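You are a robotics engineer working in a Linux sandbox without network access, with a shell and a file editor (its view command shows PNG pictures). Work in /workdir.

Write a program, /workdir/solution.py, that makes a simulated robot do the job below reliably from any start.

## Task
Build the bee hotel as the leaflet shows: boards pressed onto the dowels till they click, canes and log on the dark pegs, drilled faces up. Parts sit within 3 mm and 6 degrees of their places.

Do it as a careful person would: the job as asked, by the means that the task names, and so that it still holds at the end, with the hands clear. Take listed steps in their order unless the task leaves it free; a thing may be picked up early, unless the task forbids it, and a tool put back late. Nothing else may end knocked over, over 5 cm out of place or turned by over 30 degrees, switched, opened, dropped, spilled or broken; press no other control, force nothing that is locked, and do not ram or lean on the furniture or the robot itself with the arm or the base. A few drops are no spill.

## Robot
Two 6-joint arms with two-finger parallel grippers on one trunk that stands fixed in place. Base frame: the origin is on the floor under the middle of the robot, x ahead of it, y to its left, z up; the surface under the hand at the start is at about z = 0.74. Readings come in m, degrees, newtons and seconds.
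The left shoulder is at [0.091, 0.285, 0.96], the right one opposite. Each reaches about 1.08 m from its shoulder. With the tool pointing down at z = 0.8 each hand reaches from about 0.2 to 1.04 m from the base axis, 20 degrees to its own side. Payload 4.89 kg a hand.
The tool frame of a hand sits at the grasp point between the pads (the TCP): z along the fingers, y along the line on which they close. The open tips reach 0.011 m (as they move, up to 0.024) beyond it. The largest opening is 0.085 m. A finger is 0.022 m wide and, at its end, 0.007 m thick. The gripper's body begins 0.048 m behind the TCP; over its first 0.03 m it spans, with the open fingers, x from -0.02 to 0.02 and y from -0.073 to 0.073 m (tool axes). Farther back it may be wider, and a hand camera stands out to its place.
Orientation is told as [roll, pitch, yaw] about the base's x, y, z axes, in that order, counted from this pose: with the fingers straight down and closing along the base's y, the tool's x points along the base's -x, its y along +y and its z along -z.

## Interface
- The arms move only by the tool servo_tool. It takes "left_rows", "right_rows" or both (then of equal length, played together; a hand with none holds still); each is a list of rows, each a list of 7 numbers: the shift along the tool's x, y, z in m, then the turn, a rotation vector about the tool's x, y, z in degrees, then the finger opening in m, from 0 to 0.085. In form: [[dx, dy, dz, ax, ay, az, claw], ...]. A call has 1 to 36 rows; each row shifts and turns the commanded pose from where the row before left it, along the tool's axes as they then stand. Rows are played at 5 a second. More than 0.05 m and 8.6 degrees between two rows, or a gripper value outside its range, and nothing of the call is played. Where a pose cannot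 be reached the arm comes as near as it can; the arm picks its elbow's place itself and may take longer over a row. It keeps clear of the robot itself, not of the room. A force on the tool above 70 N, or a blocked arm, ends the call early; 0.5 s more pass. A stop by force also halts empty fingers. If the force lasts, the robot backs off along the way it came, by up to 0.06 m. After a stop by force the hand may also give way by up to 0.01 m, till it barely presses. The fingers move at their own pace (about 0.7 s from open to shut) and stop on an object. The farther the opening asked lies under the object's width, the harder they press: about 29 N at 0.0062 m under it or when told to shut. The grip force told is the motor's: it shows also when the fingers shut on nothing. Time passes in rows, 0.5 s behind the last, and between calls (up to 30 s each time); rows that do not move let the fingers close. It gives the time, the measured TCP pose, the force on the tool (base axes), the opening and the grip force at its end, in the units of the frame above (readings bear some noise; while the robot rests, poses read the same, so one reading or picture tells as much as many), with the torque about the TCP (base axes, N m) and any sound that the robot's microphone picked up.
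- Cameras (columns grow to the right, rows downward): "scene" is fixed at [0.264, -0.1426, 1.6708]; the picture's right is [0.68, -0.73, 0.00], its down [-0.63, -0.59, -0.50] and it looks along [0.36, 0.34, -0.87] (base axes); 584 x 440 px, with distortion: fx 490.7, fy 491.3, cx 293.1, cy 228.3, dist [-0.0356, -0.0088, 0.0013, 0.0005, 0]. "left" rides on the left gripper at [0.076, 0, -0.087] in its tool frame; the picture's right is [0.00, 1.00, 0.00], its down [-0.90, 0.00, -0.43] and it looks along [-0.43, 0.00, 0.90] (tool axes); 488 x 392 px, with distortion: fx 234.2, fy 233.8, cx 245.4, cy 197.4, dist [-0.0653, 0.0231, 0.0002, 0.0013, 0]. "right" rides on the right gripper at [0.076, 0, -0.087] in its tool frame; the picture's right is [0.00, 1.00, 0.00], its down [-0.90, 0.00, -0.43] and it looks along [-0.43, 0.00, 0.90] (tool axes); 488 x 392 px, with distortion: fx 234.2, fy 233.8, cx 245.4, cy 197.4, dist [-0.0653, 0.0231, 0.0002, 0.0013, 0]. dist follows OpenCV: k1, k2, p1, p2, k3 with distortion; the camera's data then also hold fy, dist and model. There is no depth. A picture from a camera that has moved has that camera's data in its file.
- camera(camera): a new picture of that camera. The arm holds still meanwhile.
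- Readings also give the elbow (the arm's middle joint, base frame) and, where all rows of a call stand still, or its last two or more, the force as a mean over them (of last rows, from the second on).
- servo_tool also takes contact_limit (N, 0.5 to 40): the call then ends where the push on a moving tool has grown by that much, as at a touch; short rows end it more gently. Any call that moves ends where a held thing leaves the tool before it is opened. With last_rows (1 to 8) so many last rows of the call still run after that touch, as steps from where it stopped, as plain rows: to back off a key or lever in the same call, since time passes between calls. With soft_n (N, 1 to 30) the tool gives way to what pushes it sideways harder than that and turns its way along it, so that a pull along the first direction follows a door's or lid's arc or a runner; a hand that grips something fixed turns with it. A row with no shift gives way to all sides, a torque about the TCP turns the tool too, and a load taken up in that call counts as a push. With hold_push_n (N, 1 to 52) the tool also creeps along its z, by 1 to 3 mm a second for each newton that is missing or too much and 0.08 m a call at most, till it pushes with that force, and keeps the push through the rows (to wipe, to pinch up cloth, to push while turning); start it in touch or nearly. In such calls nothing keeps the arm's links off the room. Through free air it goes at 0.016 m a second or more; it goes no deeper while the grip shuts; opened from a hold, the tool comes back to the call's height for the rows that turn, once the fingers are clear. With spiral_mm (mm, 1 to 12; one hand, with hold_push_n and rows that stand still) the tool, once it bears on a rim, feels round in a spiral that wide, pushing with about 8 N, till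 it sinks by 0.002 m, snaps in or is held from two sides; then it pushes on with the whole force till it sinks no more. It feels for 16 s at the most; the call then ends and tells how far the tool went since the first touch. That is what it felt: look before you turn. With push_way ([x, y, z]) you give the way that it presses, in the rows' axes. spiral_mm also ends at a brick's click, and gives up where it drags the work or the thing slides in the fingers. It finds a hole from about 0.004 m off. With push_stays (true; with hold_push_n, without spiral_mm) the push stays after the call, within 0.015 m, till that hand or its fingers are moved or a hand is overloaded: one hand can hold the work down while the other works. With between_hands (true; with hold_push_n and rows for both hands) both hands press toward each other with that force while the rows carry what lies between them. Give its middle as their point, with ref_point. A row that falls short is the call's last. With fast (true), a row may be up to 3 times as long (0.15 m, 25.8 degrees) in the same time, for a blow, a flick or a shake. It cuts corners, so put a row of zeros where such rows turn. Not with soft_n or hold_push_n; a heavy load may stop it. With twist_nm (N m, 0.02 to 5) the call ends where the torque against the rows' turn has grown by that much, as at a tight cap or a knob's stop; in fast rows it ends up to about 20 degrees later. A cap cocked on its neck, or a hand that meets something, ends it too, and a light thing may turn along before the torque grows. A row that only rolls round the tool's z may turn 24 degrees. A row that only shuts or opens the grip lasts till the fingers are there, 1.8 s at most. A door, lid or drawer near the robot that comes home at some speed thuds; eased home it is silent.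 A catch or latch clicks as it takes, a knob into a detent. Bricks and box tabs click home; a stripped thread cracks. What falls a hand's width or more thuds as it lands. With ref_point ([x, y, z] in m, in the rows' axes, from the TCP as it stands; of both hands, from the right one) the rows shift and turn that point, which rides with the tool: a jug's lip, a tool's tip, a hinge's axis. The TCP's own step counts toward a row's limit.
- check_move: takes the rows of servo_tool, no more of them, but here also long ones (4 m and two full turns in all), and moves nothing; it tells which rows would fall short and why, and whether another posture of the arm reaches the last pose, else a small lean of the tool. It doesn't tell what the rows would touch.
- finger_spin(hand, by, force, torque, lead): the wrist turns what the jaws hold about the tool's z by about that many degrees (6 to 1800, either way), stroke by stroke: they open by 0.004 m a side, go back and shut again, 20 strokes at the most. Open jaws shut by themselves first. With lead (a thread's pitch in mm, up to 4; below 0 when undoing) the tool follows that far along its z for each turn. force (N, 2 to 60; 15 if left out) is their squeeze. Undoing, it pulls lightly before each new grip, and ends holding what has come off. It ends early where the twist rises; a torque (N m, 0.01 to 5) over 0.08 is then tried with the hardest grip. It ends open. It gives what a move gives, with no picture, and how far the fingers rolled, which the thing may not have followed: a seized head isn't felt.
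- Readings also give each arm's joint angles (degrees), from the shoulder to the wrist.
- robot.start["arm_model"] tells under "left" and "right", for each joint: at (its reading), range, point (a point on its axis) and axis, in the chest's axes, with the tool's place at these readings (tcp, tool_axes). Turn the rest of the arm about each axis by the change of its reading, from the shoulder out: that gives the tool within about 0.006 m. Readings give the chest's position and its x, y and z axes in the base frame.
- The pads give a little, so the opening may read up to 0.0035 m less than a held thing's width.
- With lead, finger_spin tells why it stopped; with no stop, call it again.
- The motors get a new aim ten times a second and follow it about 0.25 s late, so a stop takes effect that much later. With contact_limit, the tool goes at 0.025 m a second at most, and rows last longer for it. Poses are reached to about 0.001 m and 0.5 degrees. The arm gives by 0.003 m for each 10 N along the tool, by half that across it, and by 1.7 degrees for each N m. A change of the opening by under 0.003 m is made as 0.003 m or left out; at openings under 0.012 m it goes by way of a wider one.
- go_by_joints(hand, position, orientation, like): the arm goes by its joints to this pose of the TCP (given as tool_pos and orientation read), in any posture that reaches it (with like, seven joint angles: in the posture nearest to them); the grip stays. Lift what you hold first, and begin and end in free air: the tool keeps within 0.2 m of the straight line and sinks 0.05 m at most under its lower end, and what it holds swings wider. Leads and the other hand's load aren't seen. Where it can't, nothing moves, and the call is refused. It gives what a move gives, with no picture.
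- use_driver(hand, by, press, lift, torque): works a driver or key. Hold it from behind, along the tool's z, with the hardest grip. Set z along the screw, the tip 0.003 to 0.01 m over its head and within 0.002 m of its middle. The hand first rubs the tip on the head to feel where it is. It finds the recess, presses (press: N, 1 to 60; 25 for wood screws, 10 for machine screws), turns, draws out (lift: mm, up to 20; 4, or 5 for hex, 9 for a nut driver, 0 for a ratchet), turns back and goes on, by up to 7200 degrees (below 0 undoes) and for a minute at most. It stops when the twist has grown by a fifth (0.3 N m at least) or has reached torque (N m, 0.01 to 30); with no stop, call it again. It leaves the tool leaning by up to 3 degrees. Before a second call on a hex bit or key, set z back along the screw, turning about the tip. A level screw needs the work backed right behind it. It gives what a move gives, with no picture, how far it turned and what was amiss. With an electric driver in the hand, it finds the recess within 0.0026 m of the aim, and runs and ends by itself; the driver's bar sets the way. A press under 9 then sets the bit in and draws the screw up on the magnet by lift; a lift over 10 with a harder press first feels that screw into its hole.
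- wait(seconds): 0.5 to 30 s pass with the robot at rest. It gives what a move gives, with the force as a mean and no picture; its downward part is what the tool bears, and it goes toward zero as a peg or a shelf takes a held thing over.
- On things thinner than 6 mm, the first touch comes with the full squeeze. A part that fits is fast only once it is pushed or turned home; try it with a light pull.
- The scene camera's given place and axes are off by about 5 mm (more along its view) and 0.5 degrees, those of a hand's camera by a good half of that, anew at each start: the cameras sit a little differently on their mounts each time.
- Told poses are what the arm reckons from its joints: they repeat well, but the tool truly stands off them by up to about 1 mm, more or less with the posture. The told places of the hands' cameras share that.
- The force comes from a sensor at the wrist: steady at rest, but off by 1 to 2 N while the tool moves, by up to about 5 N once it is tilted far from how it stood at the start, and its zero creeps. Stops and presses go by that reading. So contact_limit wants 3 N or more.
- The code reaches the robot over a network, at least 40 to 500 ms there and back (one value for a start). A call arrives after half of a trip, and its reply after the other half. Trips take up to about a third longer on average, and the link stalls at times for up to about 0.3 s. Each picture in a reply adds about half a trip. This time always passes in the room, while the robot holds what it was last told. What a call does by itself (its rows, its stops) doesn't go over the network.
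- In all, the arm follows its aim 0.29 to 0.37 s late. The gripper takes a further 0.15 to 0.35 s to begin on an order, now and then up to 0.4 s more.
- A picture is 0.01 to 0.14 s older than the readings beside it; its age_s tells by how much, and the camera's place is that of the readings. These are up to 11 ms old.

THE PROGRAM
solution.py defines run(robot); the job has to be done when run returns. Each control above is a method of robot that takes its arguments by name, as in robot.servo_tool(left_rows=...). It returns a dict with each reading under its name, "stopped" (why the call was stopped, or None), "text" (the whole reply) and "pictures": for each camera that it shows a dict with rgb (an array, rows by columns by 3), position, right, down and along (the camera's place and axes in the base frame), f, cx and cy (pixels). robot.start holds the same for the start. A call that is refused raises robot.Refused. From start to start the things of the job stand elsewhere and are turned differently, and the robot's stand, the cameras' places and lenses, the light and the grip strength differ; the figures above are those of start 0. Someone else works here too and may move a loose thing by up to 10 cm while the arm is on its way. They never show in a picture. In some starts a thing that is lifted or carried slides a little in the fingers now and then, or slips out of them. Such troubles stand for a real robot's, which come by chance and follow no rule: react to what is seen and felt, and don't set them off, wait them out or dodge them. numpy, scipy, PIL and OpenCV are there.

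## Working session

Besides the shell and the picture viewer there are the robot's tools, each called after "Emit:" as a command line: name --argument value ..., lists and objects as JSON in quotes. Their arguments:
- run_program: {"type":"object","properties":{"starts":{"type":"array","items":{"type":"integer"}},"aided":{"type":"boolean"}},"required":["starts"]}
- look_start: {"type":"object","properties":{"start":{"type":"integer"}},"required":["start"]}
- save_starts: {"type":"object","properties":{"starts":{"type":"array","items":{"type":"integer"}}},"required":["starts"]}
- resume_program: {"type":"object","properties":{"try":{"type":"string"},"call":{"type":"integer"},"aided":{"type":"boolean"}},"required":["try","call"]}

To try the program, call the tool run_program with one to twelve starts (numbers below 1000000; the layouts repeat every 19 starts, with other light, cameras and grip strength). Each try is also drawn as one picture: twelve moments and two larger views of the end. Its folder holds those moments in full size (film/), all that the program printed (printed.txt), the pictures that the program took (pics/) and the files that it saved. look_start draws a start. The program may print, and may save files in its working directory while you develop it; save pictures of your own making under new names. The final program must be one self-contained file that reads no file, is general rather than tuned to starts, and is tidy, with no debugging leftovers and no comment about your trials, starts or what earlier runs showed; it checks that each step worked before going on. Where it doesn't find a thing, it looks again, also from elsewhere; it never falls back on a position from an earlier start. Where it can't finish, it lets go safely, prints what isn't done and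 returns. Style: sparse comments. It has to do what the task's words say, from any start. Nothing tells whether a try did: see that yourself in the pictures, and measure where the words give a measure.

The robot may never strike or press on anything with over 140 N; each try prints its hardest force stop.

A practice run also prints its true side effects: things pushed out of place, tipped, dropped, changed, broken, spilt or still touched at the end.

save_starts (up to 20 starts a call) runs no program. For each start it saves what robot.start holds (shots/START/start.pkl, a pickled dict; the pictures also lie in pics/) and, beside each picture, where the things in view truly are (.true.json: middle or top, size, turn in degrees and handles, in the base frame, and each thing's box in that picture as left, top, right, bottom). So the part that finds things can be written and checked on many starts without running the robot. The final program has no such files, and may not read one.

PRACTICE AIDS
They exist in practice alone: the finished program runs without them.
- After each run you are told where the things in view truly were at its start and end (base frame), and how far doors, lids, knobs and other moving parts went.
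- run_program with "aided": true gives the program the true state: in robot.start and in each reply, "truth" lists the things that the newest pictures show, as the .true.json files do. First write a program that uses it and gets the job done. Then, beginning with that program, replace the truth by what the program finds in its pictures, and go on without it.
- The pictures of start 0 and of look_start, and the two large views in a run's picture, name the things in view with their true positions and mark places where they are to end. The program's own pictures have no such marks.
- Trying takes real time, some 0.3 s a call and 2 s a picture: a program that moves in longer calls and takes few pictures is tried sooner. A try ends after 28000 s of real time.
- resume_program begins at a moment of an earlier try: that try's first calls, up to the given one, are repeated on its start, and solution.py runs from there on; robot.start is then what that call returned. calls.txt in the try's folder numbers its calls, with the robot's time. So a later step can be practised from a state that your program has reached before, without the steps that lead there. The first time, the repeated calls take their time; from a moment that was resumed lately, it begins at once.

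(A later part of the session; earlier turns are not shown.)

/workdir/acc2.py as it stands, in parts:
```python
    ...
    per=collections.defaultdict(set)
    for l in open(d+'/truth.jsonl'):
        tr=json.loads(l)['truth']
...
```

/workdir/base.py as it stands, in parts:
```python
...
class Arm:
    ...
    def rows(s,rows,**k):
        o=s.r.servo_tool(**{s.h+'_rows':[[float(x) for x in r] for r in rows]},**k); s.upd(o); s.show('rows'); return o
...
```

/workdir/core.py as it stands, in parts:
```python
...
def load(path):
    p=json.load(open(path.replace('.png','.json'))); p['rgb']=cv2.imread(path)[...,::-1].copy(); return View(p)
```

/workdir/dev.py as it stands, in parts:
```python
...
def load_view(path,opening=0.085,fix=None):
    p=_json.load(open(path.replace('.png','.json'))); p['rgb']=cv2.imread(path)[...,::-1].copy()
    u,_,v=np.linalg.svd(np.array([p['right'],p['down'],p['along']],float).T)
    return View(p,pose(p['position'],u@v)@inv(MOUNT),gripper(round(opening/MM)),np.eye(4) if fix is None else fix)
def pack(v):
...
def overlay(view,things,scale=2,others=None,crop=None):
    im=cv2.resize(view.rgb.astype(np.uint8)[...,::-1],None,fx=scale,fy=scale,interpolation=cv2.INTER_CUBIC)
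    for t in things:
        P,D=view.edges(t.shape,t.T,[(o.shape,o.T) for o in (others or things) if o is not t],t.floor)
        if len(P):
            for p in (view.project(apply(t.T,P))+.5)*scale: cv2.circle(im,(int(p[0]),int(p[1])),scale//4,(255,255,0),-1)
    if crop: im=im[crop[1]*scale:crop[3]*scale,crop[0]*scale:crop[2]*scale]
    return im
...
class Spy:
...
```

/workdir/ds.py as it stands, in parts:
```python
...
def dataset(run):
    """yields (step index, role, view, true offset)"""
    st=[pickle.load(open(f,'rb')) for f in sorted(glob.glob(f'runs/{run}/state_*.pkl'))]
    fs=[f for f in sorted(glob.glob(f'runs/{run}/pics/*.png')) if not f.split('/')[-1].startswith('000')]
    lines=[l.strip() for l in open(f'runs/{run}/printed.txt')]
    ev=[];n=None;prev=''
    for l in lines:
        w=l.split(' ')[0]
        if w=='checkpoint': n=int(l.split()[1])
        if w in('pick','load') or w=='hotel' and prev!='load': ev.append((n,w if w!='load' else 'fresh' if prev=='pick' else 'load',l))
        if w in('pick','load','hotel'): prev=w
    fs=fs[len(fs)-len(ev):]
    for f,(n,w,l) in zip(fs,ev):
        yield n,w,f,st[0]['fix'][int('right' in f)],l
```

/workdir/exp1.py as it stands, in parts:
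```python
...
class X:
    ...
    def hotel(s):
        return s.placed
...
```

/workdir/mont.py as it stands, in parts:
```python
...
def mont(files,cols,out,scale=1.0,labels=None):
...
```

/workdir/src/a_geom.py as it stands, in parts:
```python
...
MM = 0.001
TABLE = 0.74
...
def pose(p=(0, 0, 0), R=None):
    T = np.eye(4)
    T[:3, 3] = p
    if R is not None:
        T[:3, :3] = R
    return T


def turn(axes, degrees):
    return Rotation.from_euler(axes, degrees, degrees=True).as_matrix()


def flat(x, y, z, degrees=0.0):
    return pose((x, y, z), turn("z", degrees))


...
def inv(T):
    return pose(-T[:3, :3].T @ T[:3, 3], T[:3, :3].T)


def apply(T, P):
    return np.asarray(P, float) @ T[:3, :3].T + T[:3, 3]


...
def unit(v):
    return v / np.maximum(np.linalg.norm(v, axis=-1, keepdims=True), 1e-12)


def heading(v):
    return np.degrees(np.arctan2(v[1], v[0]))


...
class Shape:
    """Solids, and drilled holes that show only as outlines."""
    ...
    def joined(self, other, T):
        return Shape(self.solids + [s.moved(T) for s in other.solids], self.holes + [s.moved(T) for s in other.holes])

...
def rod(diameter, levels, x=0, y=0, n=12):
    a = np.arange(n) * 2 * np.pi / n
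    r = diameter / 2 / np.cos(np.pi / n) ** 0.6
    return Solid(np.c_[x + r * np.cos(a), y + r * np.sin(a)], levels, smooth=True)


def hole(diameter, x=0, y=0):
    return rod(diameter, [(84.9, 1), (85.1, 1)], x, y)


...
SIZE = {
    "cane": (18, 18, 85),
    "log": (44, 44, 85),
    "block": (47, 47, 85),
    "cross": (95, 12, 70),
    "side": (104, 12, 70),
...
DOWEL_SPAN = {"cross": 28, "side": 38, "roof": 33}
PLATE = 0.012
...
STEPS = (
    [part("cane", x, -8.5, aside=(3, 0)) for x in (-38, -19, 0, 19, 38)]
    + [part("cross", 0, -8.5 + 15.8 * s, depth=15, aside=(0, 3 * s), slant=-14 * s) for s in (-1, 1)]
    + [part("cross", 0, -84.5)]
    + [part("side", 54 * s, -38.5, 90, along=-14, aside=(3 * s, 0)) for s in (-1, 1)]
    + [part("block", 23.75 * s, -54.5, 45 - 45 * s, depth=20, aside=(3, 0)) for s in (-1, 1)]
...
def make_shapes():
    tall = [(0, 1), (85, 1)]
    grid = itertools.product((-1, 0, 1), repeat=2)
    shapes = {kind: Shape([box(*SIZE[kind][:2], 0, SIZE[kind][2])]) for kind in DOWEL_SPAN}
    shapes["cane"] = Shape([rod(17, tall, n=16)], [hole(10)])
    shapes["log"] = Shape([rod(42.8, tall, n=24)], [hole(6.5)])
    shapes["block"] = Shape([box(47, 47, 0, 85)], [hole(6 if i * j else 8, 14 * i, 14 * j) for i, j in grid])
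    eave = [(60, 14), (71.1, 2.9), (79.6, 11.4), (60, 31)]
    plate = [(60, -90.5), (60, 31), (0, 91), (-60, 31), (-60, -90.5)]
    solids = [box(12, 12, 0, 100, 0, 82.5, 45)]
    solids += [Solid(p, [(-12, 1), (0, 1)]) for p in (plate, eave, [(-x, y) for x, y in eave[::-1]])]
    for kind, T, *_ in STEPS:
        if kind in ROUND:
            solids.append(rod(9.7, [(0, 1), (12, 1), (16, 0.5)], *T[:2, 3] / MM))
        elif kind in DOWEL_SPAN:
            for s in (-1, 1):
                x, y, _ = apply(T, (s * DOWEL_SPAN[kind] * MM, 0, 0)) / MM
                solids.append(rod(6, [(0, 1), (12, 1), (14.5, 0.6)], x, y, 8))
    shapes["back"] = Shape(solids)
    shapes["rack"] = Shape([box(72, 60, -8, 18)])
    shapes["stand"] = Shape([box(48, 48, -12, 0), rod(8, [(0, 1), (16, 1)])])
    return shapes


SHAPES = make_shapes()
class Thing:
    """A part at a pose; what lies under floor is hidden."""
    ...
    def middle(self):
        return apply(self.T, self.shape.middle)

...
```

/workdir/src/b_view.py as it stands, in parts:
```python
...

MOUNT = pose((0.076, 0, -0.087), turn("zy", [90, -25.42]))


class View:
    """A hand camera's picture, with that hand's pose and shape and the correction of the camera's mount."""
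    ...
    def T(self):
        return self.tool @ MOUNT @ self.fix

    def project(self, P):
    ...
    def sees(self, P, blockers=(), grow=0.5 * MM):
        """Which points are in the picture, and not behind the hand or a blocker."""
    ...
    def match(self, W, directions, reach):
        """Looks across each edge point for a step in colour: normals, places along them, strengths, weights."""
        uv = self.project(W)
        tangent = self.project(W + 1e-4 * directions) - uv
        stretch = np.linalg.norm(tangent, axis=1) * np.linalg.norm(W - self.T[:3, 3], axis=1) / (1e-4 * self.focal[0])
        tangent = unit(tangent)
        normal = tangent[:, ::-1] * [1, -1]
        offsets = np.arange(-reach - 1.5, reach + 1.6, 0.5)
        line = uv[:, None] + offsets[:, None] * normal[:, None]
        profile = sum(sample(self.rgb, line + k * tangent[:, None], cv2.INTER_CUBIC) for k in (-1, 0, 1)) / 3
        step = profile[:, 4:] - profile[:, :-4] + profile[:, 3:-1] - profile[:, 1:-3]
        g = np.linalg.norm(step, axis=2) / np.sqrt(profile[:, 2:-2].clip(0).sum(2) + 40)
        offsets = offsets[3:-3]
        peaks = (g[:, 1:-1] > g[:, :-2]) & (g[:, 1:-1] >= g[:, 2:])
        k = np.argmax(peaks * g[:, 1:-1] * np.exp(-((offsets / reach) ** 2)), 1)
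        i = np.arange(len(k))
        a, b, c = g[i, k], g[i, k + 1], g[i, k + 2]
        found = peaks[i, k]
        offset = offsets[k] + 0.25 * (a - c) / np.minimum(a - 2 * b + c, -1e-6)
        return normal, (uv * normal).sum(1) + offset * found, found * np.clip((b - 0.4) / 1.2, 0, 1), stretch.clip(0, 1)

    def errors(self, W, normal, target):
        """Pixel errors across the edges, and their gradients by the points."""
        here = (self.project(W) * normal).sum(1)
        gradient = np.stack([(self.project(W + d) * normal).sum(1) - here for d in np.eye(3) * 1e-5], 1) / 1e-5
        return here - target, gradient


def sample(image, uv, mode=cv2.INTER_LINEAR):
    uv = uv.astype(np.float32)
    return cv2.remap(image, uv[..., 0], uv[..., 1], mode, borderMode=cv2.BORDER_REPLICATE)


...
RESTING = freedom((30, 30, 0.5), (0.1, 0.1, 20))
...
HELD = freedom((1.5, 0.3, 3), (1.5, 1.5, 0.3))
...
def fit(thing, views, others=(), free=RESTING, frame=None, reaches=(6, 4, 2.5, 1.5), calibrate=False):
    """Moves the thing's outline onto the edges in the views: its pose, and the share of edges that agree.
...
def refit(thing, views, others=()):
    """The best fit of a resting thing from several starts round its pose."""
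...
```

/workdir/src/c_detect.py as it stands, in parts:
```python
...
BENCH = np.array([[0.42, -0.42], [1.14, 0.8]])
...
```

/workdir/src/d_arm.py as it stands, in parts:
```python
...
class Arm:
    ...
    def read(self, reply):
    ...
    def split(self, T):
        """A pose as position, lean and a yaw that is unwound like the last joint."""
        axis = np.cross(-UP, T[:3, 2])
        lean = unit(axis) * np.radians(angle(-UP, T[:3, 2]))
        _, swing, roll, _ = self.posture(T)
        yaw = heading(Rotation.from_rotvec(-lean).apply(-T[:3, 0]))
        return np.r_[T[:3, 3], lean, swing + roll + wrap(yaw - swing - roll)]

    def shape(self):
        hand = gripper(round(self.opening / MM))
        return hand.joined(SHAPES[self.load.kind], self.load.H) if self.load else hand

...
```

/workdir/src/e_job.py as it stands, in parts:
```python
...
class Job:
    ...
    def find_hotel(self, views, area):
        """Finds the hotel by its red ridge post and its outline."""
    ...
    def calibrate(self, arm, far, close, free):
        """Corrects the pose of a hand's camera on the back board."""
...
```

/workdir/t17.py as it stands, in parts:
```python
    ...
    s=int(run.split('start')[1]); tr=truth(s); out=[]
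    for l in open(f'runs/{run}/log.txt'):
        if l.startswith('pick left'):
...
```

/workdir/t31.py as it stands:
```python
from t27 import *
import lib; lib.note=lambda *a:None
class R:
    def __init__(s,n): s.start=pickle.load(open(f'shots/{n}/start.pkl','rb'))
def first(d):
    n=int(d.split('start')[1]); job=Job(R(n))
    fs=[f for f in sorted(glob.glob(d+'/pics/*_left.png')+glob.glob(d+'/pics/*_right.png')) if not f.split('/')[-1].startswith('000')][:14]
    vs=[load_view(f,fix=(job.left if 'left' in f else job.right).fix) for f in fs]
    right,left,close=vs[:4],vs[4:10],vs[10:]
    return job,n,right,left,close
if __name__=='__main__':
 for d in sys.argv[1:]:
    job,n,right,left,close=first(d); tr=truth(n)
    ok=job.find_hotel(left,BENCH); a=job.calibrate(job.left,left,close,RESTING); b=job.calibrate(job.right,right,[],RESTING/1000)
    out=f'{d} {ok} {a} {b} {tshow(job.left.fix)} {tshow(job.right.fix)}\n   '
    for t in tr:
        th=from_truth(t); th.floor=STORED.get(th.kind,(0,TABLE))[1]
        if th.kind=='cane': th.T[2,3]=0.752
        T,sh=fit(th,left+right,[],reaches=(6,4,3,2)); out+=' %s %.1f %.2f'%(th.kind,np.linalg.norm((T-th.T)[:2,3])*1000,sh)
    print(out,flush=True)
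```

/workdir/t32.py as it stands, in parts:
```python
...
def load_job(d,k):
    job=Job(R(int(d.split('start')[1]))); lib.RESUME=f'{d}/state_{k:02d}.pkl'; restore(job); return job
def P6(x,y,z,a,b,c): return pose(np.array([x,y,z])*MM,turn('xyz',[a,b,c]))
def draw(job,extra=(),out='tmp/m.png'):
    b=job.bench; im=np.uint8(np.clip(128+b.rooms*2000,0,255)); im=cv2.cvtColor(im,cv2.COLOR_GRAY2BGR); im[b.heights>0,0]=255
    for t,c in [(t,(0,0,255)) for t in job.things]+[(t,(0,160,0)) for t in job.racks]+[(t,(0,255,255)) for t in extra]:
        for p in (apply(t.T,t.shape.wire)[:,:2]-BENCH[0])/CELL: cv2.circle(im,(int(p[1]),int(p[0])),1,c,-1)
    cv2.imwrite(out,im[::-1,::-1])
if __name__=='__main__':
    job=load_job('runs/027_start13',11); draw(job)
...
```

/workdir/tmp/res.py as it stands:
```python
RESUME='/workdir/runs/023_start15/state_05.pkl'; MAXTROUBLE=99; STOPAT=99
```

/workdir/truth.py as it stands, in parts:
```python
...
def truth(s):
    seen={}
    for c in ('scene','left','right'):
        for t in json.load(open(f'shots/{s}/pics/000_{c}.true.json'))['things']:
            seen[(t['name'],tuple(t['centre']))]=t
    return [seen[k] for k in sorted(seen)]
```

```bash
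cd /workdir && cat > t34.py <<'EOF'
from t32 import *
def pic(d,n,job,opening=0.085):
    f=[f for f in glob.glob(f'{d}/pics/{n:03d}_*.png')][0]
    return load_view(f,opening,(job.left if 'left' in f else job.right).fix)
def pics(d,lo,hi): return [n for n in sorted(int(f.split('/')[-1].split('_')[0]) for f in glob.glob(d+'/pics/*.png')) if lo<=n<=hi]
def crop(v,things,P,r=45,s=6,others=None):
    u=v.project(P).astype(int); x,y=np.clip(u,r,v.size-r)
    return overlay(v,things,s,others,(x-r,y-r,x+r,y+r))
if __name__=='__main__':
    ims=[]
    d='runs/029_start36'; job=load_job(d,10); print(pics(d,503,560))
    v=pic(d,pics(d,503,560)[0],job,0.065); th=Thing('block',P6(729.2,-4.6,740.3,0,0,74.55)); ims+=[crop(v,[th],apply(th.T,(0,0,.07)),55,4),crop(v,[],apply(th.T,(0,0,.07)),55,4)]
    v=pic(d,pics(d,503,560)[4],job,0.0); job.hotel.T=P6(720.6,302.6,752,0,0,102.61); th=Thing('block',job.hotel.T@STEPS[10].place); ims+=[crop(v,[th],apply(th.T,(0,0,.08)),55,4,[job.hotel]),crop(v,[],apply(th.T,(0,0,.08)),55,4)]
    d='runs/029_start28'; job=load_job(d,10); print(pics(d,559,660))
    v=pic(d,pics(d,559,660)[-1],job,0.065); th=Thing('block',P6(611.6,223.4,740.9,0,0,35.76)); ims+=[crop(v,[th],apply(th.T,(0,0,.07)),55,4),crop(v,[],apply(th.T,(0,0,.07)),55,4)]
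    d='runs/029_start23'; job=load_job(d,10); n=pics(d,Spy.calls,900)[0]
    l=[l for l in open(d+'/log.txt') if l.startswith('pick') and 'block' in l][0]; print(l)
    w=[float(x) for x in l.split('[')[1].split(']')[0].replace('|','').split()]
    v=pic(d,n,job,0.065); th=Thing('block',P6(*w)); ims+=[crop(v,[th],apply(th.T,(0,0,.07)),55,4),crop(v,[],apply(th.T,(0,0,.07)),55,4)]
    mont(ims,4,'tmp/m.png')
EOF
python3 t34.py
```

```text
[510, 519, 528, 531, 535, 556, 559]
[572, 576, 584, 587, 591, 612, 615, 620, 623, 626, 629, 632, 635, 639, 642, 645, 650, 653, 656, 659]
pick left block [583.2 -154.1 739.8 | -0.02 0.01 11.81] 0.515 [0.43 -0.31 0.00 | -0.01 0.00 0.43]
```

View /workdir/tmp/m.png

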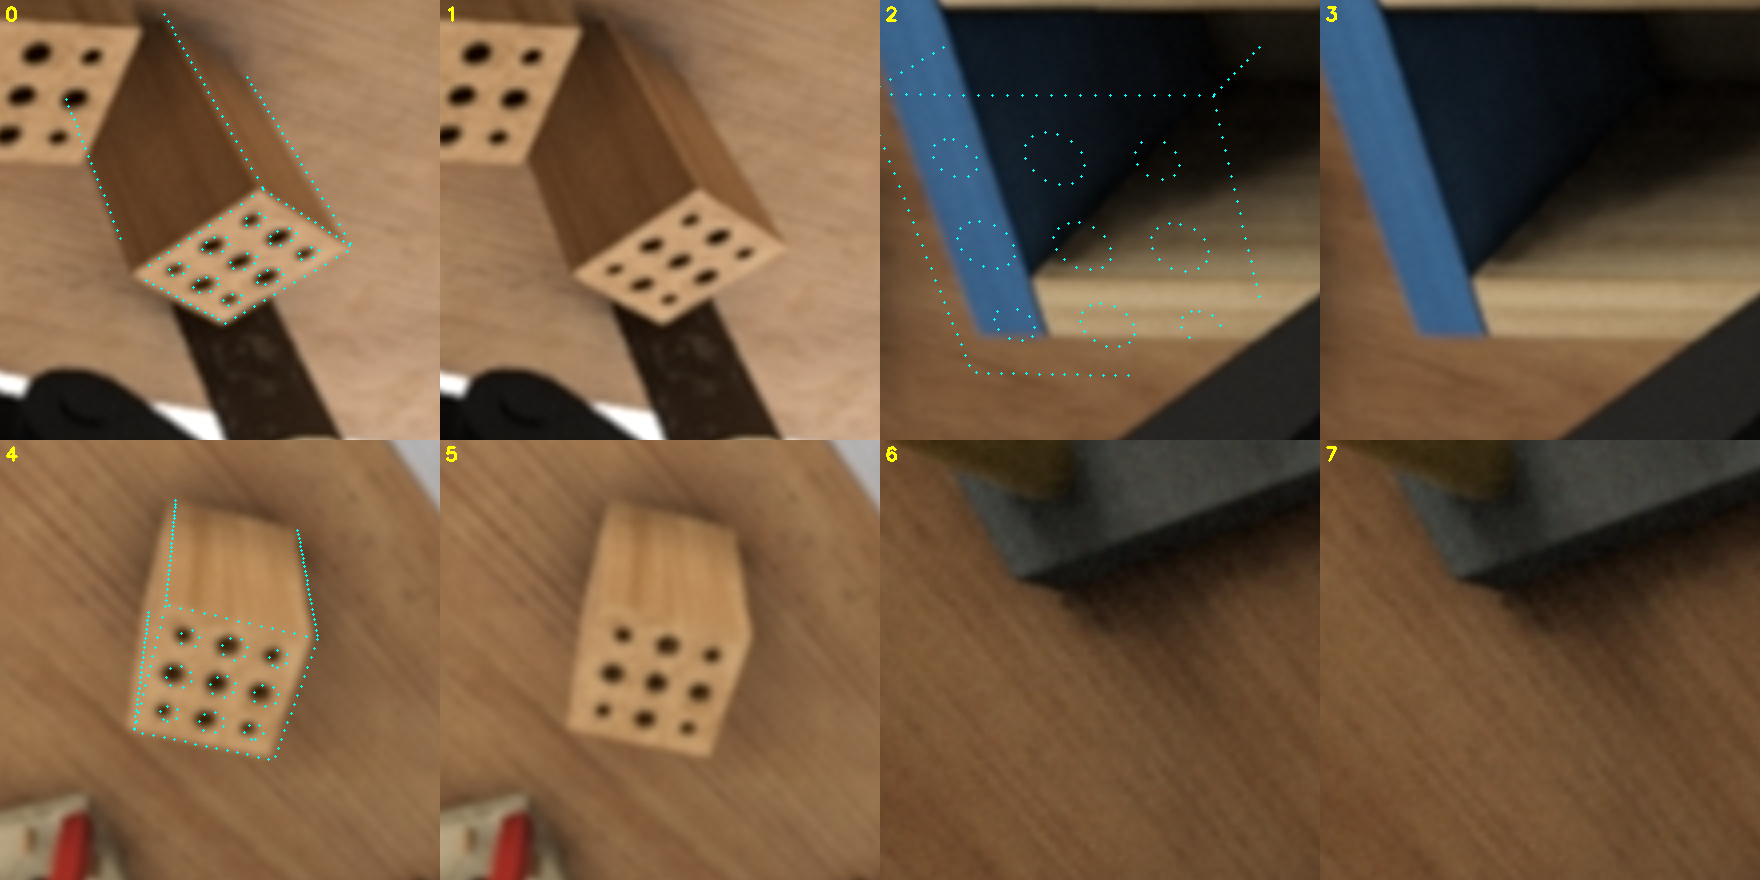

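```bash
cd /workdir && head -c 900 runs/029_start28/truth.jsonl; echo; cat runs/029_start28/pics/005_right.json | head -c 900; echo; cat > t35.py <<'EOF'
from t34 import *
def shots(d):
    fs=[f for f in sorted(glob.glob(d+'/pics/*.png'),key=lambda f:int(f.split('/')[-1].split('_')[0])) if not f.split('/')[-1].startswith('000')]
    tr=[json.loads(l) for l in open(d+'/truth.jsonl')]
    out=[]
    for f in fs:
        p=np.array(json.load(open(f.replace('.png','.json')))['position'])
        for k,t in enumerate(tr):
            if np.abs(p-t['position']).max()<2e-4: out.append((f,t['call'],t['truth'])); tr=tr[k+1:]; break
    return out
def true_thing(t):
    kind=[k for k in SHAPES if k in t['name']][0]; c=np.array(t['centre'])
    if kind=='back': return Thing(kind,flat(c[0],c[1],TABLE+PLATE,t['yaw']))
    z=c[2]-SIZE[kind][2]/2*MM
    return Thing(kind,flat(c[0],c[1],z,t['yaw']),0.772 if kind in DOWEL_SPAN else z)
if __name__=='__main__':
    D=[]
    for d in sorted(glob.glob('runs/029*')+glob.glob('runs/027*')):
        job=load_job(d,0); s=shots(d); n=0
        for f,call,tr in s:
            if 'left' not in f: continue
            v=load_view(f,fix=job.left.fix); ths=[true_thing(t) for t in tr if t['tilt']<1]
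            if any(np.linalg.norm(np.array(t['centre'])-v.tool[:3,3])<0.06 for t in tr): continue
            hotel=[t for t in ths if t.kind=='back']
            for th in ths:
                if th.kind=='back' or th.middle[2]>0.8 or np.linalg.norm(th.middle-v.T[:3,3])>0.27: continue
                if hotel and np.linalg.norm(th.middle-hotel[0].middle)<0.1: continue
                if v.sees(apply(th.T,th.shape.wire),[(o.shape,o.T) for o in ths if o is not th]).mean()>0.8:
                    D.append((d[14:],f,job.left.fix.copy(),th.kind,th.T,th.floor,[(o.kind,o.T) for o in ths if o is not th])); n+=1
        print(d,len(s),n,flush=True)
    pickle.dump(D,open('tmp/rest.pkl','wb')); print(collections.Counter(x[3] for x in D))
EOF
python3 t35.py
```

```text
{"call": 4, "clock": null, "position": [0.5232, -0.0194, 1.1366], "truth": [{"name": "back board", "centre": [0.812, 0.305, 0.796], "size": [0.159, 0.181, 0.112], "yaw": 112.0, "tilt": 0, "foot_top_z": [0.74, 0.852]}, {"name": "cross board", "centre": [0.637, 0.474, 0.783], "size": [0.095, 0.012, 0.07], "yaw": -88.0, "tilt": 0, "foot_top_z": [0.748, 0.818]}, {"name": "cross board", "centre": [0.697, 0.476, 0.783], "size": [0.095, 0.012, 0.07], "yaw": -88.0, "tilt": 0, "foot_top_z": [0.748, 0.818]}, {"name": "cross board", "centre": [0.757, 0.479, 0.783], "size": [0.095, 0.012, 0.07], "yaw": -88.0, "tilt": 0, "foot_top_z": [0.748, 0.818]}, {"name": "side board", "centre": [0.784, 0.13, 0.783], "size": [0.012, 0.104, 0.07], "yaw": -97.0, "tilt": 0, "foot_top_z": [0.748, 0.818]}, {"name": "roof board", "centre": [0.689, 0.629, 0.798], "size": [0.1, 0.012, 0.1], "yaw": -64.0, "tilt": 0, "foo
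{"position": [0.5232, -0.0194, 1.1366], "right": [0.0016, 1.0, 0.0012], "down": [0.9013, -0.002, 0.433], "along": [0.4331, 0.0003, -0.9013], "f": 234.2, "cx": 245.4, "cy": 197.4, "fy": 233.8, "dist": [-0.0653, 0.0231, 0.0002, 0.0013, 0], "model": "radial", "age_s": 0.052}
runs/027_start13 150 40
runs/027_start3 120 29
runs/029_start20 89 36
runs/029_start23 115 45
runs/029_start24 117 46
runs/029_start25 105 35
runs/029_start26 102 28
runs/029_start27 108 38
runs/029_start28 128 41
runs/029_start29 108 30
runs/029_start30 128 47
runs/029_start32 106 34
runs/029_start33 125 50
runs/029_start36 115 29
Counter({'cane': 193, 'block': 163, 'cross': 94, 'log': 32, 'roof': 24, 'side': 22})
```

```bash
cd /workdir && sed -i "s/return Thing(kind,flat(c\[0\],c\[1\],z,t\['yaw'\]),/return Thing(kind,flat(c[0],c[1],z,t['yaw']+90*(kind=='side')),/" t35.py && python3 t35.py >/dev/null && cat > t36.py <<'EOF'
from t35 import *
GAMMA=None
def match(self, W, directions, reach):
        uv = self.project(W)
        tangent = self.project(W + 1e-4 * directions) - uv
        stretch = np.linalg.norm(tangent, axis=1) * np.linalg.norm(W - self.T[:3, 3], axis=1) / (1e-4 * self.focal[0])
        tangent = unit(tangent)
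        normal = tangent[:, ::-1] * [1, -1]
        offsets = np.arange(-reach - 1.5, reach + 1.6, 0.5)
        line = uv[:, None] + offsets[:, None] * normal[:, None]
        profile = (sum(sample(self.rgb, line + k * tangent[:, None], cv2.INTER_CUBIC) for k in (-1, 0, 1)) / 3).clip(0)
        if GAMMA is None:
            step = profile[:, 4:] - profile[:, :-4] + profile[:, 3:-1] - profile[:, 1:-3]
            g = np.linalg.norm(step, axis=2) / np.sqrt(profile[:, 2:-2].clip(0).sum(2) + 40)
            s = g
        else:
            step = profile[:, 4:] - profile[:, :-4] + profile[:, 3:-1] - profile[:, 1:-3]
            s = np.linalg.norm(step, axis=2) / np.sqrt(profile[:, 2:-2].clip(0).sum(2) + 40)
            light = profile**GAMMA
            g = np.linalg.norm(light[:, 4:] - light[:, :-4] + light[:, 3:-1] - light[:, 1:-3], axis=2)
        offsets = offsets[3:-3]
        peaks = (g[:, 1:-1] > g[:, :-2]) & (g[:, 1:-1] >= g[:, 2:])
        k = np.argmax(peaks * s[:, 1:-1] * np.exp(-((offsets / reach) ** 2)), 1)
        i = np.arange(len(k))
        a, b, c = g[i, k], g[i, k + 1], g[i, k + 2]
        found = peaks[i, k]
        offset = offsets[k] + 0.25 * (a - c) / np.minimum(a - 2 * b + c, -1e-6)
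        return normal, (uv * normal).sum(1) + offset * found, found * np.clip((s[i,k+1] - 0.4) / 1.2, 0, 1), stretch.clip(0, 1)
View.match=match
if __name__=='__main__':
  D=pickle.load(open('tmp/rest.pkl','rb'))
  for GAMMA in [None if a=='0' else float(a) for a in sys.argv[1:]]:
    res=[]
    for run,f,fix,kind,T,floor,others in D:
        v=load_view(f,fix=fix); th=Thing(kind,T,floor)
        F,sh=fit(th,[v],[Thing(*o) for o in others],reaches=(4,3,2,1.5))
        res.append((run,kind,sh,np.linalg.norm((F-T)[:2,3])*1000,(F-T)[2,3]*1000))
    print('gamma',GAMMA)
    for kind in SIZE:
        r=np.array([x[2:] for x in res if x[1]==kind]); print('  %6s share mean %.2f p5 %.2f min %.2f  err med %.2f p90 %.2f dz %.2f'%(kind,r[:,0].mean(),np.percentile(r[:,0],5),r[:,0].min(),np.median(r[:,1]),np.percentile(r[:,1],90),r[:,2].mean()))
    print('  blocks by run',{run:round(float(np.mean([x[2] for x in res if x[1]=='block' and x[0]==run])),2) for run in sorted(set(x[0] for x in res))},flush=True)
EOF
export OMP_NUM_THREADS=1 OPENBLAS_NUM_THREADS=1; (python3 t36.py 0 1 > tmp/a.txt & python3 t36.py 1.6 2.2 > tmp/b.txt; wait); cat tmp/a.txt tmp/b.txt
```

```text
gamma None
    cane share mean 0.80 p5 0.37 min 0.26  err med 1.55 p90 2.53 dz 0.13
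     log share mean 0.96 p5 0.93 min 0.92  err med 1.51 p90 2.18 dz -0.11
   block share mean 0.77 p5 0.53 min 0.35  err med 1.25 p90 2.06 dz 0.22
   cross share mean 0.92 p5 0.75 min 0.63  err med 1.49 p90 2.30 dz -0.12
    side share mean 0.86 p5 0.66 min 0.23  err med 1.39 p90 2.77 dz -0.16
    roof share mean 0.87 p5 0.71 min 0.71  err med 1.45 p90 1.82 dz -0.41
  blocks by run {'13': 0.78, '20': 0.92, '23': 0.63, '24': 0.83, '25': 0.89, '26': 0.81, '27': 0.78, '28': 0.61, '29': 0.77, '3': 0.78, '30': 0.81, '32': 0.92, '33': 0.71, '36': 0.56}
gamma 1.0
    cane share mean 0.82 p5 0.38 min 0.23  err med 1.59 p90 2.51 dz 0.14
     log share mean 0.96 p5 0.92 min 0.91  err med 1.58 p90 2.08 dz -0.18
   block share mean 0.93 p5 0.84 min 0.37  err med 1.27 p90 2.06 dz 0.09
   cross share mean 0.92 p5 0.75 min 0.65  err med 1.50 p90 2.24 dz -0.33
    side share mean 0.87 p5 0.64 min 0.20  err med 1.41 p90 2.78 dz -0.26
    roof share mean 0.88 p5 0.71 min 0.70  err med 1.48 p90 1.83 dz -0.49
  blocks by run {'13': 0.92, '20': 0.95, '23': 0.94, '24': 0.96, '25': 0.98, '26': 0.94, '27': 0.96, '28': 0.87, '29': 0.99, '3': 0.97, '30': 0.96, '32': 0.95, '33': 0.94, '36': 0.86}
gamma 1.6
    cane share mean 0.82 p5 0.38 min 0.21  err med 1.55 p90 2.48 dz 0.13
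     log share mean 0.92 p5 0.83 min 0.79  err med 1.55 p90 2.06 dz -0.27
   block share mean 0.94 p5 0.88 min 0.39  err med 1.27 p90 1.96 dz 0.00
   cross share mean 0.92 p5 0.74 min 0.62  err med 1.48 p90 2.19 dz -0.50
    side share mean 0.87 p5 0.66 min 0.19  err med 1.37 p90 2.82 dz -0.36
    roof share mean 0.92 p5 0.72 min 0.71  err med 1.54 p90 1.82 dz -0.59
  blocks by run {'13': 0.92, '20': 0.95, '23': 0.94, '24': 0.96, '25': 0.97, '26': 0.94, '27': 0.96, '28': 0.92, '29': 0.99, '3': 0.98, '30': 0.96, '32': 0.95, '33': 0.94, '36': 0.89}
gamma 2.2
    cane share mean 0.81 p5 0.39 min 0.20  err med 1.52 p90 2.49 dz 0.10
     log share mean 0.84 p5 0.71 min 0.65  err med 1.58 p90 2.13 dz -0.33
   block share mean 0.94 p5 0.88 min 0.38  err med 1.27 p90 1.97 dz -0.06
   cross share mean 0.92 p5 0.74 min 0.60  err med 1.48 p90 2.18 dz -0.60
    side share mean 0.87 p5 0.63 min 0.20  err med 1.37 p90 2.90 dz -0.43
    roof share mean 0.92 p5 0.71 min 0.70  err med 1.54 p90 1.87 dz -0.63
  blocks by run {'13': 0.92, '20': 0.95, '23': 0.94, '24': 0.96, '25': 0.97, '26': 0.94, '27': 0.96, '28': 0.92, '29': 0.99, '3': 0.98, '30': 0.96, '32': 0.95, '33': 0.94, '36': 0.89}
```

```bash
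cd /workdir && cat > t37.py <<'EOF'
import t36
from t36 import *
t36.GAMMA=float(sys.argv[1])
D=pickle.load(open('tmp/rest.pkl','rb')); tall=[(0,1),(85,1)]
def ev(kind,shape,label):
    r=[]
    for run,f,fix,k,T,floor,others in [x for x in D if x[3]==kind][:120:(2 if kind!='log' else 1)]:
        v=load_view(f,fix=fix); F,sh=fit(Thing(k,T,floor,shape),[v],[Thing(*o) for o in others],reaches=(4,3,2,1.5)); r.append((sh,(F-T)[2,3]*1000))
    r=np.array(r); print(kind,label,'share med %.3f mean %.3f dz %.2f'%(np.median(r[:,0]),r[:,0].mean(),r[:,1].mean()),flush=True)
for d in (42.8,43.4,44,44.6): ev('log',Shape([rod(d,tall,n=24)],[hole(6.5)]),d)
for d in (6,7,8): ev('log',Shape([rod(44,tall,n=24)],[hole(d)]),('h',d))
for d in (16.5,17,17.5,18): ev('cane',Shape([rod(d,tall,n=16)],[hole(10)]),d)
for d in (9,11,12): ev('cane',Shape([rod(17.5,tall,n=16)],[hole(d)]),('h',d))
EOF
export OMP_NUM_THREADS=1 OPENBLAS_NUM_THREADS=1; (python3 t37.py 1.6 > tmp/a.txt & python3 t37.py 2.2 > tmp/b.txt; wait); paste tmp/a.txt tmp/b.txt
```

```text
log 42.8 share med 0.915 mean 0.918 dz -0.27	log 42.8 share med 0.874 mean 0.839 dz -0.33
log 43.4 share med 0.868 mean 0.843 dz -0.47	log 43.4 share med 0.781 mean 0.780 dz -0.34
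log 44 share med 0.721 mean 0.729 dz -0.56	log 44 share med 0.690 mean 0.704 dz -0.40
log 44.6 share med 0.669 mean 0.697 dz -0.59	log 44.6 share med 0.656 mean 0.674 dz -0.48
log ('h', 6) share med 0.724 mean 0.725 dz -0.49	log ('h', 6) share med 0.691 mean 0.709 dz -0.34
log ('h', 7) share med 0.723 mean 0.727 dz -0.56	log ('h', 7) share med 0.676 mean 0.681 dz -0.40
log ('h', 8) share med 0.689 mean 0.697 dz -0.50	log ('h', 8) share med 0.703 mean 0.708 dz -0.34
cane 16.5 share med 0.904 mean 0.810 dz 0.29	cane 16.5 share med 0.880 mean 0.803 dz 0.28
cane 17 share med 0.937 mean 0.848 dz 0.16	cane 17 share med 0.914 mean 0.829 dz 0.12
cane 17.5 share med 0.915 mean 0.830 dz -0.09	cane 17.5 share med 0.851 mean 0.785 dz -0.12
cane 18 share med 0.781 mean 0.745 dz -0.24	cane 18 share med 0.711 mean 0.688 dz -0.24
cane ('h', 9) share med 0.727 mean 0.694 dz -0.10	cane ('h', 9) share med 0.703 mean 0.674 dz -0.13
cane ('h', 11) share med 0.926 mean 0.853 dz -0.17	cane ('h', 11) share med 0.927 mean 0.850 dz -0.18
cane ('h', 12) share med 0.786 mean 0.749 dz -0.19	cane ('h', 12) share med 0.833 mean 0.780 dz -0.23
```

```bash
cd /workdir && python3 - <<'EOF'
p='src/b_view.py'; s=open(p).read()
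old=s[s.index("        profile = sum(sample(self.rgb"):s.index("    def errors(self")]
new='''        profile = sum(sample(self.rgb, line + k * tangent[:, None], cv2.INTER_CUBIC) for k in (-1, 0, 1)).clip(0) / 3
        contrast, g = (np.linalg.norm(p[:, 4:] - p[:, :-4] + p[:, 3:-1] - p[:, 1:-3], axis=2) for p in (profile, profile**GAMMA))
        contrast = (contrast / np.sqrt(profile[:, 2:-2].sum(2) + 40))[:, 1:-1] * (g[:, 1:-1] > g[:, :-2]) * (g[:, 1:-1] >= g[:, 2:])
        offsets = offsets[3:-3]
        k = np.argmax(contrast * np.exp(-((offsets / reach) ** 2)), 1)
        i = np.arange(len(k))
        a, b, c = g[i, k], g[i, k + 1], g[i, k + 2]
        offset = offsets[k] + 0.25 * np.clip((a - c) / np.minimum(a - 2 * b + c, -1e-6), -1, 1)
        return normal, (uv * normal).sum(1) + offset, np.clip((contrast[i, k] - 0.4) / 1.2, 0, 1), stretch.clip(0, 1)

'''
s=s.replace(old,new)
s=s.replace('''MOUNT = pose((0.076, 0, -0.087), turn("zy", [90, -25.42]))
''','''MOUNT = pose((0.076, 0, -0.087), turn("zy", [90, -25.42]))
GAMMA = 1.6
''')
open(p,'w').write(s)
p='src/a_geom.py'; s=open(p).read()
s=s.replace("[hole(10)]","[hole(10.6)]").replace("rod(42.8,","rod(42.5,")
open(p,'w').write(s)
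EOF
cat > t38.py <<'EOF'
from t35 import *
import lib
if sys.argv[1]=='old':
    import t36
mode=sys.argv[1]; rows=[]
for d in sorted(glob.glob('runs/029*')):
    job,n,right,left,close=first(d); job.find_hotel(left,BENCH)
    if not job.calibrate(job.left,left,close,RESTING): print(d,'nocal'); continue
    calls=[int(l.split()[3]) for l in open(d+'/log.txt') if l.startswith('checkpoint')]+[10000]
    prev=None
    for f,call,tr in shots(d):
        if 'left' not in f or call<calls[0]: continue
        k=int(np.searchsorted(calls,call))-1; step=STEPS[k]
        v=load_view(f,SIZE[step.kind][1]*MM,job.left.fix)
        held=[t for t in tr if step.kind in t['name'] and np.linalg.norm(np.array(t['centre'])-v.tool[:3,3])<0.055 and t['centre'][2]>0.81]
        back=[t for t in tr if 'back' in t['name']]
        if not held or not back or held[0]['tilt']>1: prev=None; continue
        th=true_thing(held[0]); th.floor=TABLE; pads=v.tool@pose((0,0,0.02))
        yaw=heading(v.tool[:3,0]); th.T=flat(*th.T[:3,3],yaw)
        T,sh=fit(th,[v],(),HELD,pads); e=(T-th.T)[:3,3]
        ho=true_thing(back[0]); over=np.linalg.norm((ho.T@step.place-th.T)[:2,3])<0.008
        if not over: prev=(e,sh); continue
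        if prev is None or th.T[2,3]>0.85: continue
        for s in STEPS[:k]: ho.shape=ho.shape.joined(SHAPES[s.kind],s.place)
        v.hand=v.hand.joined(th.shape,inv(v.tool)@th.T); F,hs=refit(ho,[v])
        he=(F@step.place-ho.T@step.place)[:3,3]
        rows.append((d[14:],step.kind,*((prev[0]-he)@v.tool[:3,:3]*1000),prev[1],hs)); prev=None
for kind in SIZE:
    r=np.array([x[2:] for x in rows if x[1]==kind]); print(mode,kind,len(r),'mean',r.mean(0).round(2),'std',r.std(0).round(2),'max',np.abs(r[:,:2]).max(0).round(1),'min share',r[:,3:].min(0).round(2))
EOF
export OMP_NUM_THREADS=1 OPENBLAS_NUM_THREADS=1; (python3 t38.py old > tmp/a.txt 2>&1 & python3 t38.py new > tmp/b.txt 2>&1; wait); cat tmp/a.txt tmp/b.txt
```

```text
/workdir/t38.py:29: RuntimeWarning: Mean of empty slice.
  r=np.array([x[2:] for x in rows if x[1]==kind]); print(mode,kind,len(r),'mean',r.mean(0).round(2),'std',r.std(0).round(2),'max',np.abs(r[:,:2]).max(0).round(1),'min share',r[:,3:].min(0).round(2))
numpy/_core/_methods.py:144: RuntimeWarning: invalid value encountered in scalar divide
  ret = ret.dtype.type(ret / rcount)
numpy/_core/_methods.py:222: RuntimeWarning: Degrees of freedom <= 0 for slice
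  ret = _var(a, axis=axis, dtype=dtype, out=out, ddof=ddof,
numpy/_core/_methods.py:180: RuntimeWarning: invalid value encountered in divide
  arrmean = um.true_divide(arrmean, div, out=arrmean,
numpy/_core/_methods.py:214: RuntimeWarning: invalid value encountered in scalar divide
  ret = ret.dtype.type(ret / rcount)
runs/029_start20 nocal
runs/029_start26 nocal
old cane 47 mean [ 0.2  -0.04  0.1   0.81  0.84] std [1.57 0.67 1.04 0.11 0.05] max [5.4 2.1] min share [0.45 0.74]
old log 7 mean [-0.36  0.62 -0.36  0.81  0.73] std [0.51 0.46 0.61 0.04 0.03] max [1.4 1.3] min share [0.76 0.68]
old block 15 mean [-0.74 -0.2  -0.22  0.82  0.83] std [0.83 0.63 0.44 0.08 0.05] max [2.  1.3] min share [0.68 0.73]
old cross 24 mean [-0.05 -0.37  0.1   0.85  0.82] std [0.56 1.12 0.51 0.1  0.05] max [1.6 4. ] min share [0.63 0.7 ]
old side 5 mean [0.05 0.2  0.21 0.84 0.8 ] std [0.46 1.94 0.83 0.08 0.03] max [0.7 3.2] min share [0.75 0.76]
Traceback (most recent call last):
  File "/workdir/t38.py", line 29, in <module>
    r=np.array([x[2:] for x in rows if x[1]==kind]); print(mode,kind,len(r),'mean',r.mean(0).round(2),'std',r.std(0).round(2),'max',np.abs(r[:,:2]).max(0).round(1),'min share',r[:,3:].min(0).round(2))
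                                                                                                                                           ~^^^^^^
IndexError: too many indices for array: array is 1-dimensional, but 2 were indexed
/workdir/t38.py:29: RuntimeWarning: Mean of empty slice.
  r=np.array([x[2:] for x in rows if x[1]==kind]); print(mode,kind,len(r),'mean',r.mean(0).round(2),'std',r.std(0).round(2),'max',np.abs(r[:,:2]).max(0).round(1),'min share',r[:,3:].min(0).round(2))
numpy/_core/_methods.py:144: RuntimeWarning: invalid value encountered in scalar divide
  ret = ret.dtype.type(ret / rcount)
numpy/_core/_methods.py:222: RuntimeWarning: Degrees of freedom <= 0 for slice
  ret = _var(a, axis=axis, dtype=dtype, out=out, ddof=ddof,
numpy/_core/_methods.py:180: RuntimeWarning: invalid value encountered in divide
  arrmean = um.true_divide(arrmean, div, out=arrmean,
numpy/_core/_methods.py:214: RuntimeWarning: invalid value encountered in scalar divide
  ret = ret.dtype.type(ret / rcount)
runs/029_start20 nocal
runs/029_start26 nocal
new cane 47 mean [ 0.26 -0.04 -0.42  0.84  0.87] std [1.34 0.64 0.84 0.1  0.03] max [4.9 2. ] min share [0.5  0.78]
new log 7 mean [-0.19  0.68 -0.54  0.81  0.77] std [0.6  0.53 0.49 0.03 0.02] max [1.5 1.6] min share [0.76 0.74]
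new block 15 mean [-0.94 -0.08 -0.3   0.92  0.84] std [0.83 0.57 0.41 0.05 0.06] max [2.7 1.2] min share [0.79 0.71]
new cross 24 mean [-0.09 -0.36  0.16  0.87  0.85] std [0.54 1.04 0.92 0.1  0.04] max [1.3 3.5] min share [0.66 0.8 ]
new side 5 mean [ 0.08  0.17 -0.24  0.86  0.8 ] std [0.37 1.87 0.62 0.07 0.02] max [0.6 3.1] min share [0.78 0.77]
Traceback (most recent call last):
  File "/workdir/t38.py", line 29, in <module>
    r=np.array([x[2:] for x in rows if x[1]==kind]); print(mode,kind,len(r),'mean',r.mean(0).round(2),'std',r.std(0).round(2),'max',np.abs(r[:,:2]).max(0).round(1),'min share',r[:,3:].min(0).round(2))
                                                                                                                                           ~^^^^^^
IndexError: too many indices for array: array is 1-dimensional, but 2 were indexed
```

```bash
cd /workdir; ls; wc -l src/*.py dev.py; cat build.sh; cat res.sh; ls -d runs/* 2>/dev/null | tail -20
```

```text
acc.py
acc2.py
base.py
build.sh
cam.py
core.py
dev.py
ds.py
exp1.py
exp10.py
exp2.py
exp3.py
exp4.py
exp5.py
exp6.py
exp7.py
exp8.py
exp9.py
lib.py
mont.py
pics
res.sh
runs
shots
solution.py
src
src_v1
src_v2
start0
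summ.py
t1.py
t10.py
t11.py
t12.py
t13.py
t14.py
t15.py
t16.py
t17.py
t18.py
t19.py
t2.py
t20.py
t21.py
t22.py
t23.py
t24.py
t25.py
t26.py
t27.py
t28.py
t29.py
t3.py
t30.py
t31.py
t32.py
t33.py
t34.py
t35.py
t36.py
t37.py
t38.py
t4.py
t5.py
t6.py
t7.py
t8.py
t9.py
tmp
truth.py
tum.py
  390 src/a_geom.py
  171 src/b_view.py
  239 src/c_detect.py
  185 src/d_arm.py
  577 src/e_job.py
   76 dev.py
 1638 total
#!/bin/bash
cd /workdir; cat src/*.py "$@" > solution.py
#!/bin/bash
# res.sh run step maxtrouble stopat
cd /workdir; printf "RESUME='/workdir/runs/$1/state_%02d.pkl'; MAXTROUBLE=${3:-99}; STOPAT=${4:-99}\n" $2 > tmp/res.py; ./build.sh dev.py tmp/res.py; grep "checkpoint $2 " runs/$1/*.txt -h; date
runs/026_start13
runs/026_start18
runs/026_start2
runs/026_start3
runs/026_start7
runs/026_start9
runs/027_start13
runs/027_start3
runs/029_start20
runs/029_start23
runs/029_start24
runs/029_start25
runs/029_start26
runs/029_start27
runs/029_start28
runs/029_start29
runs/029_start30
runs/029_start32
runs/029_start33
runs/029_start36
```

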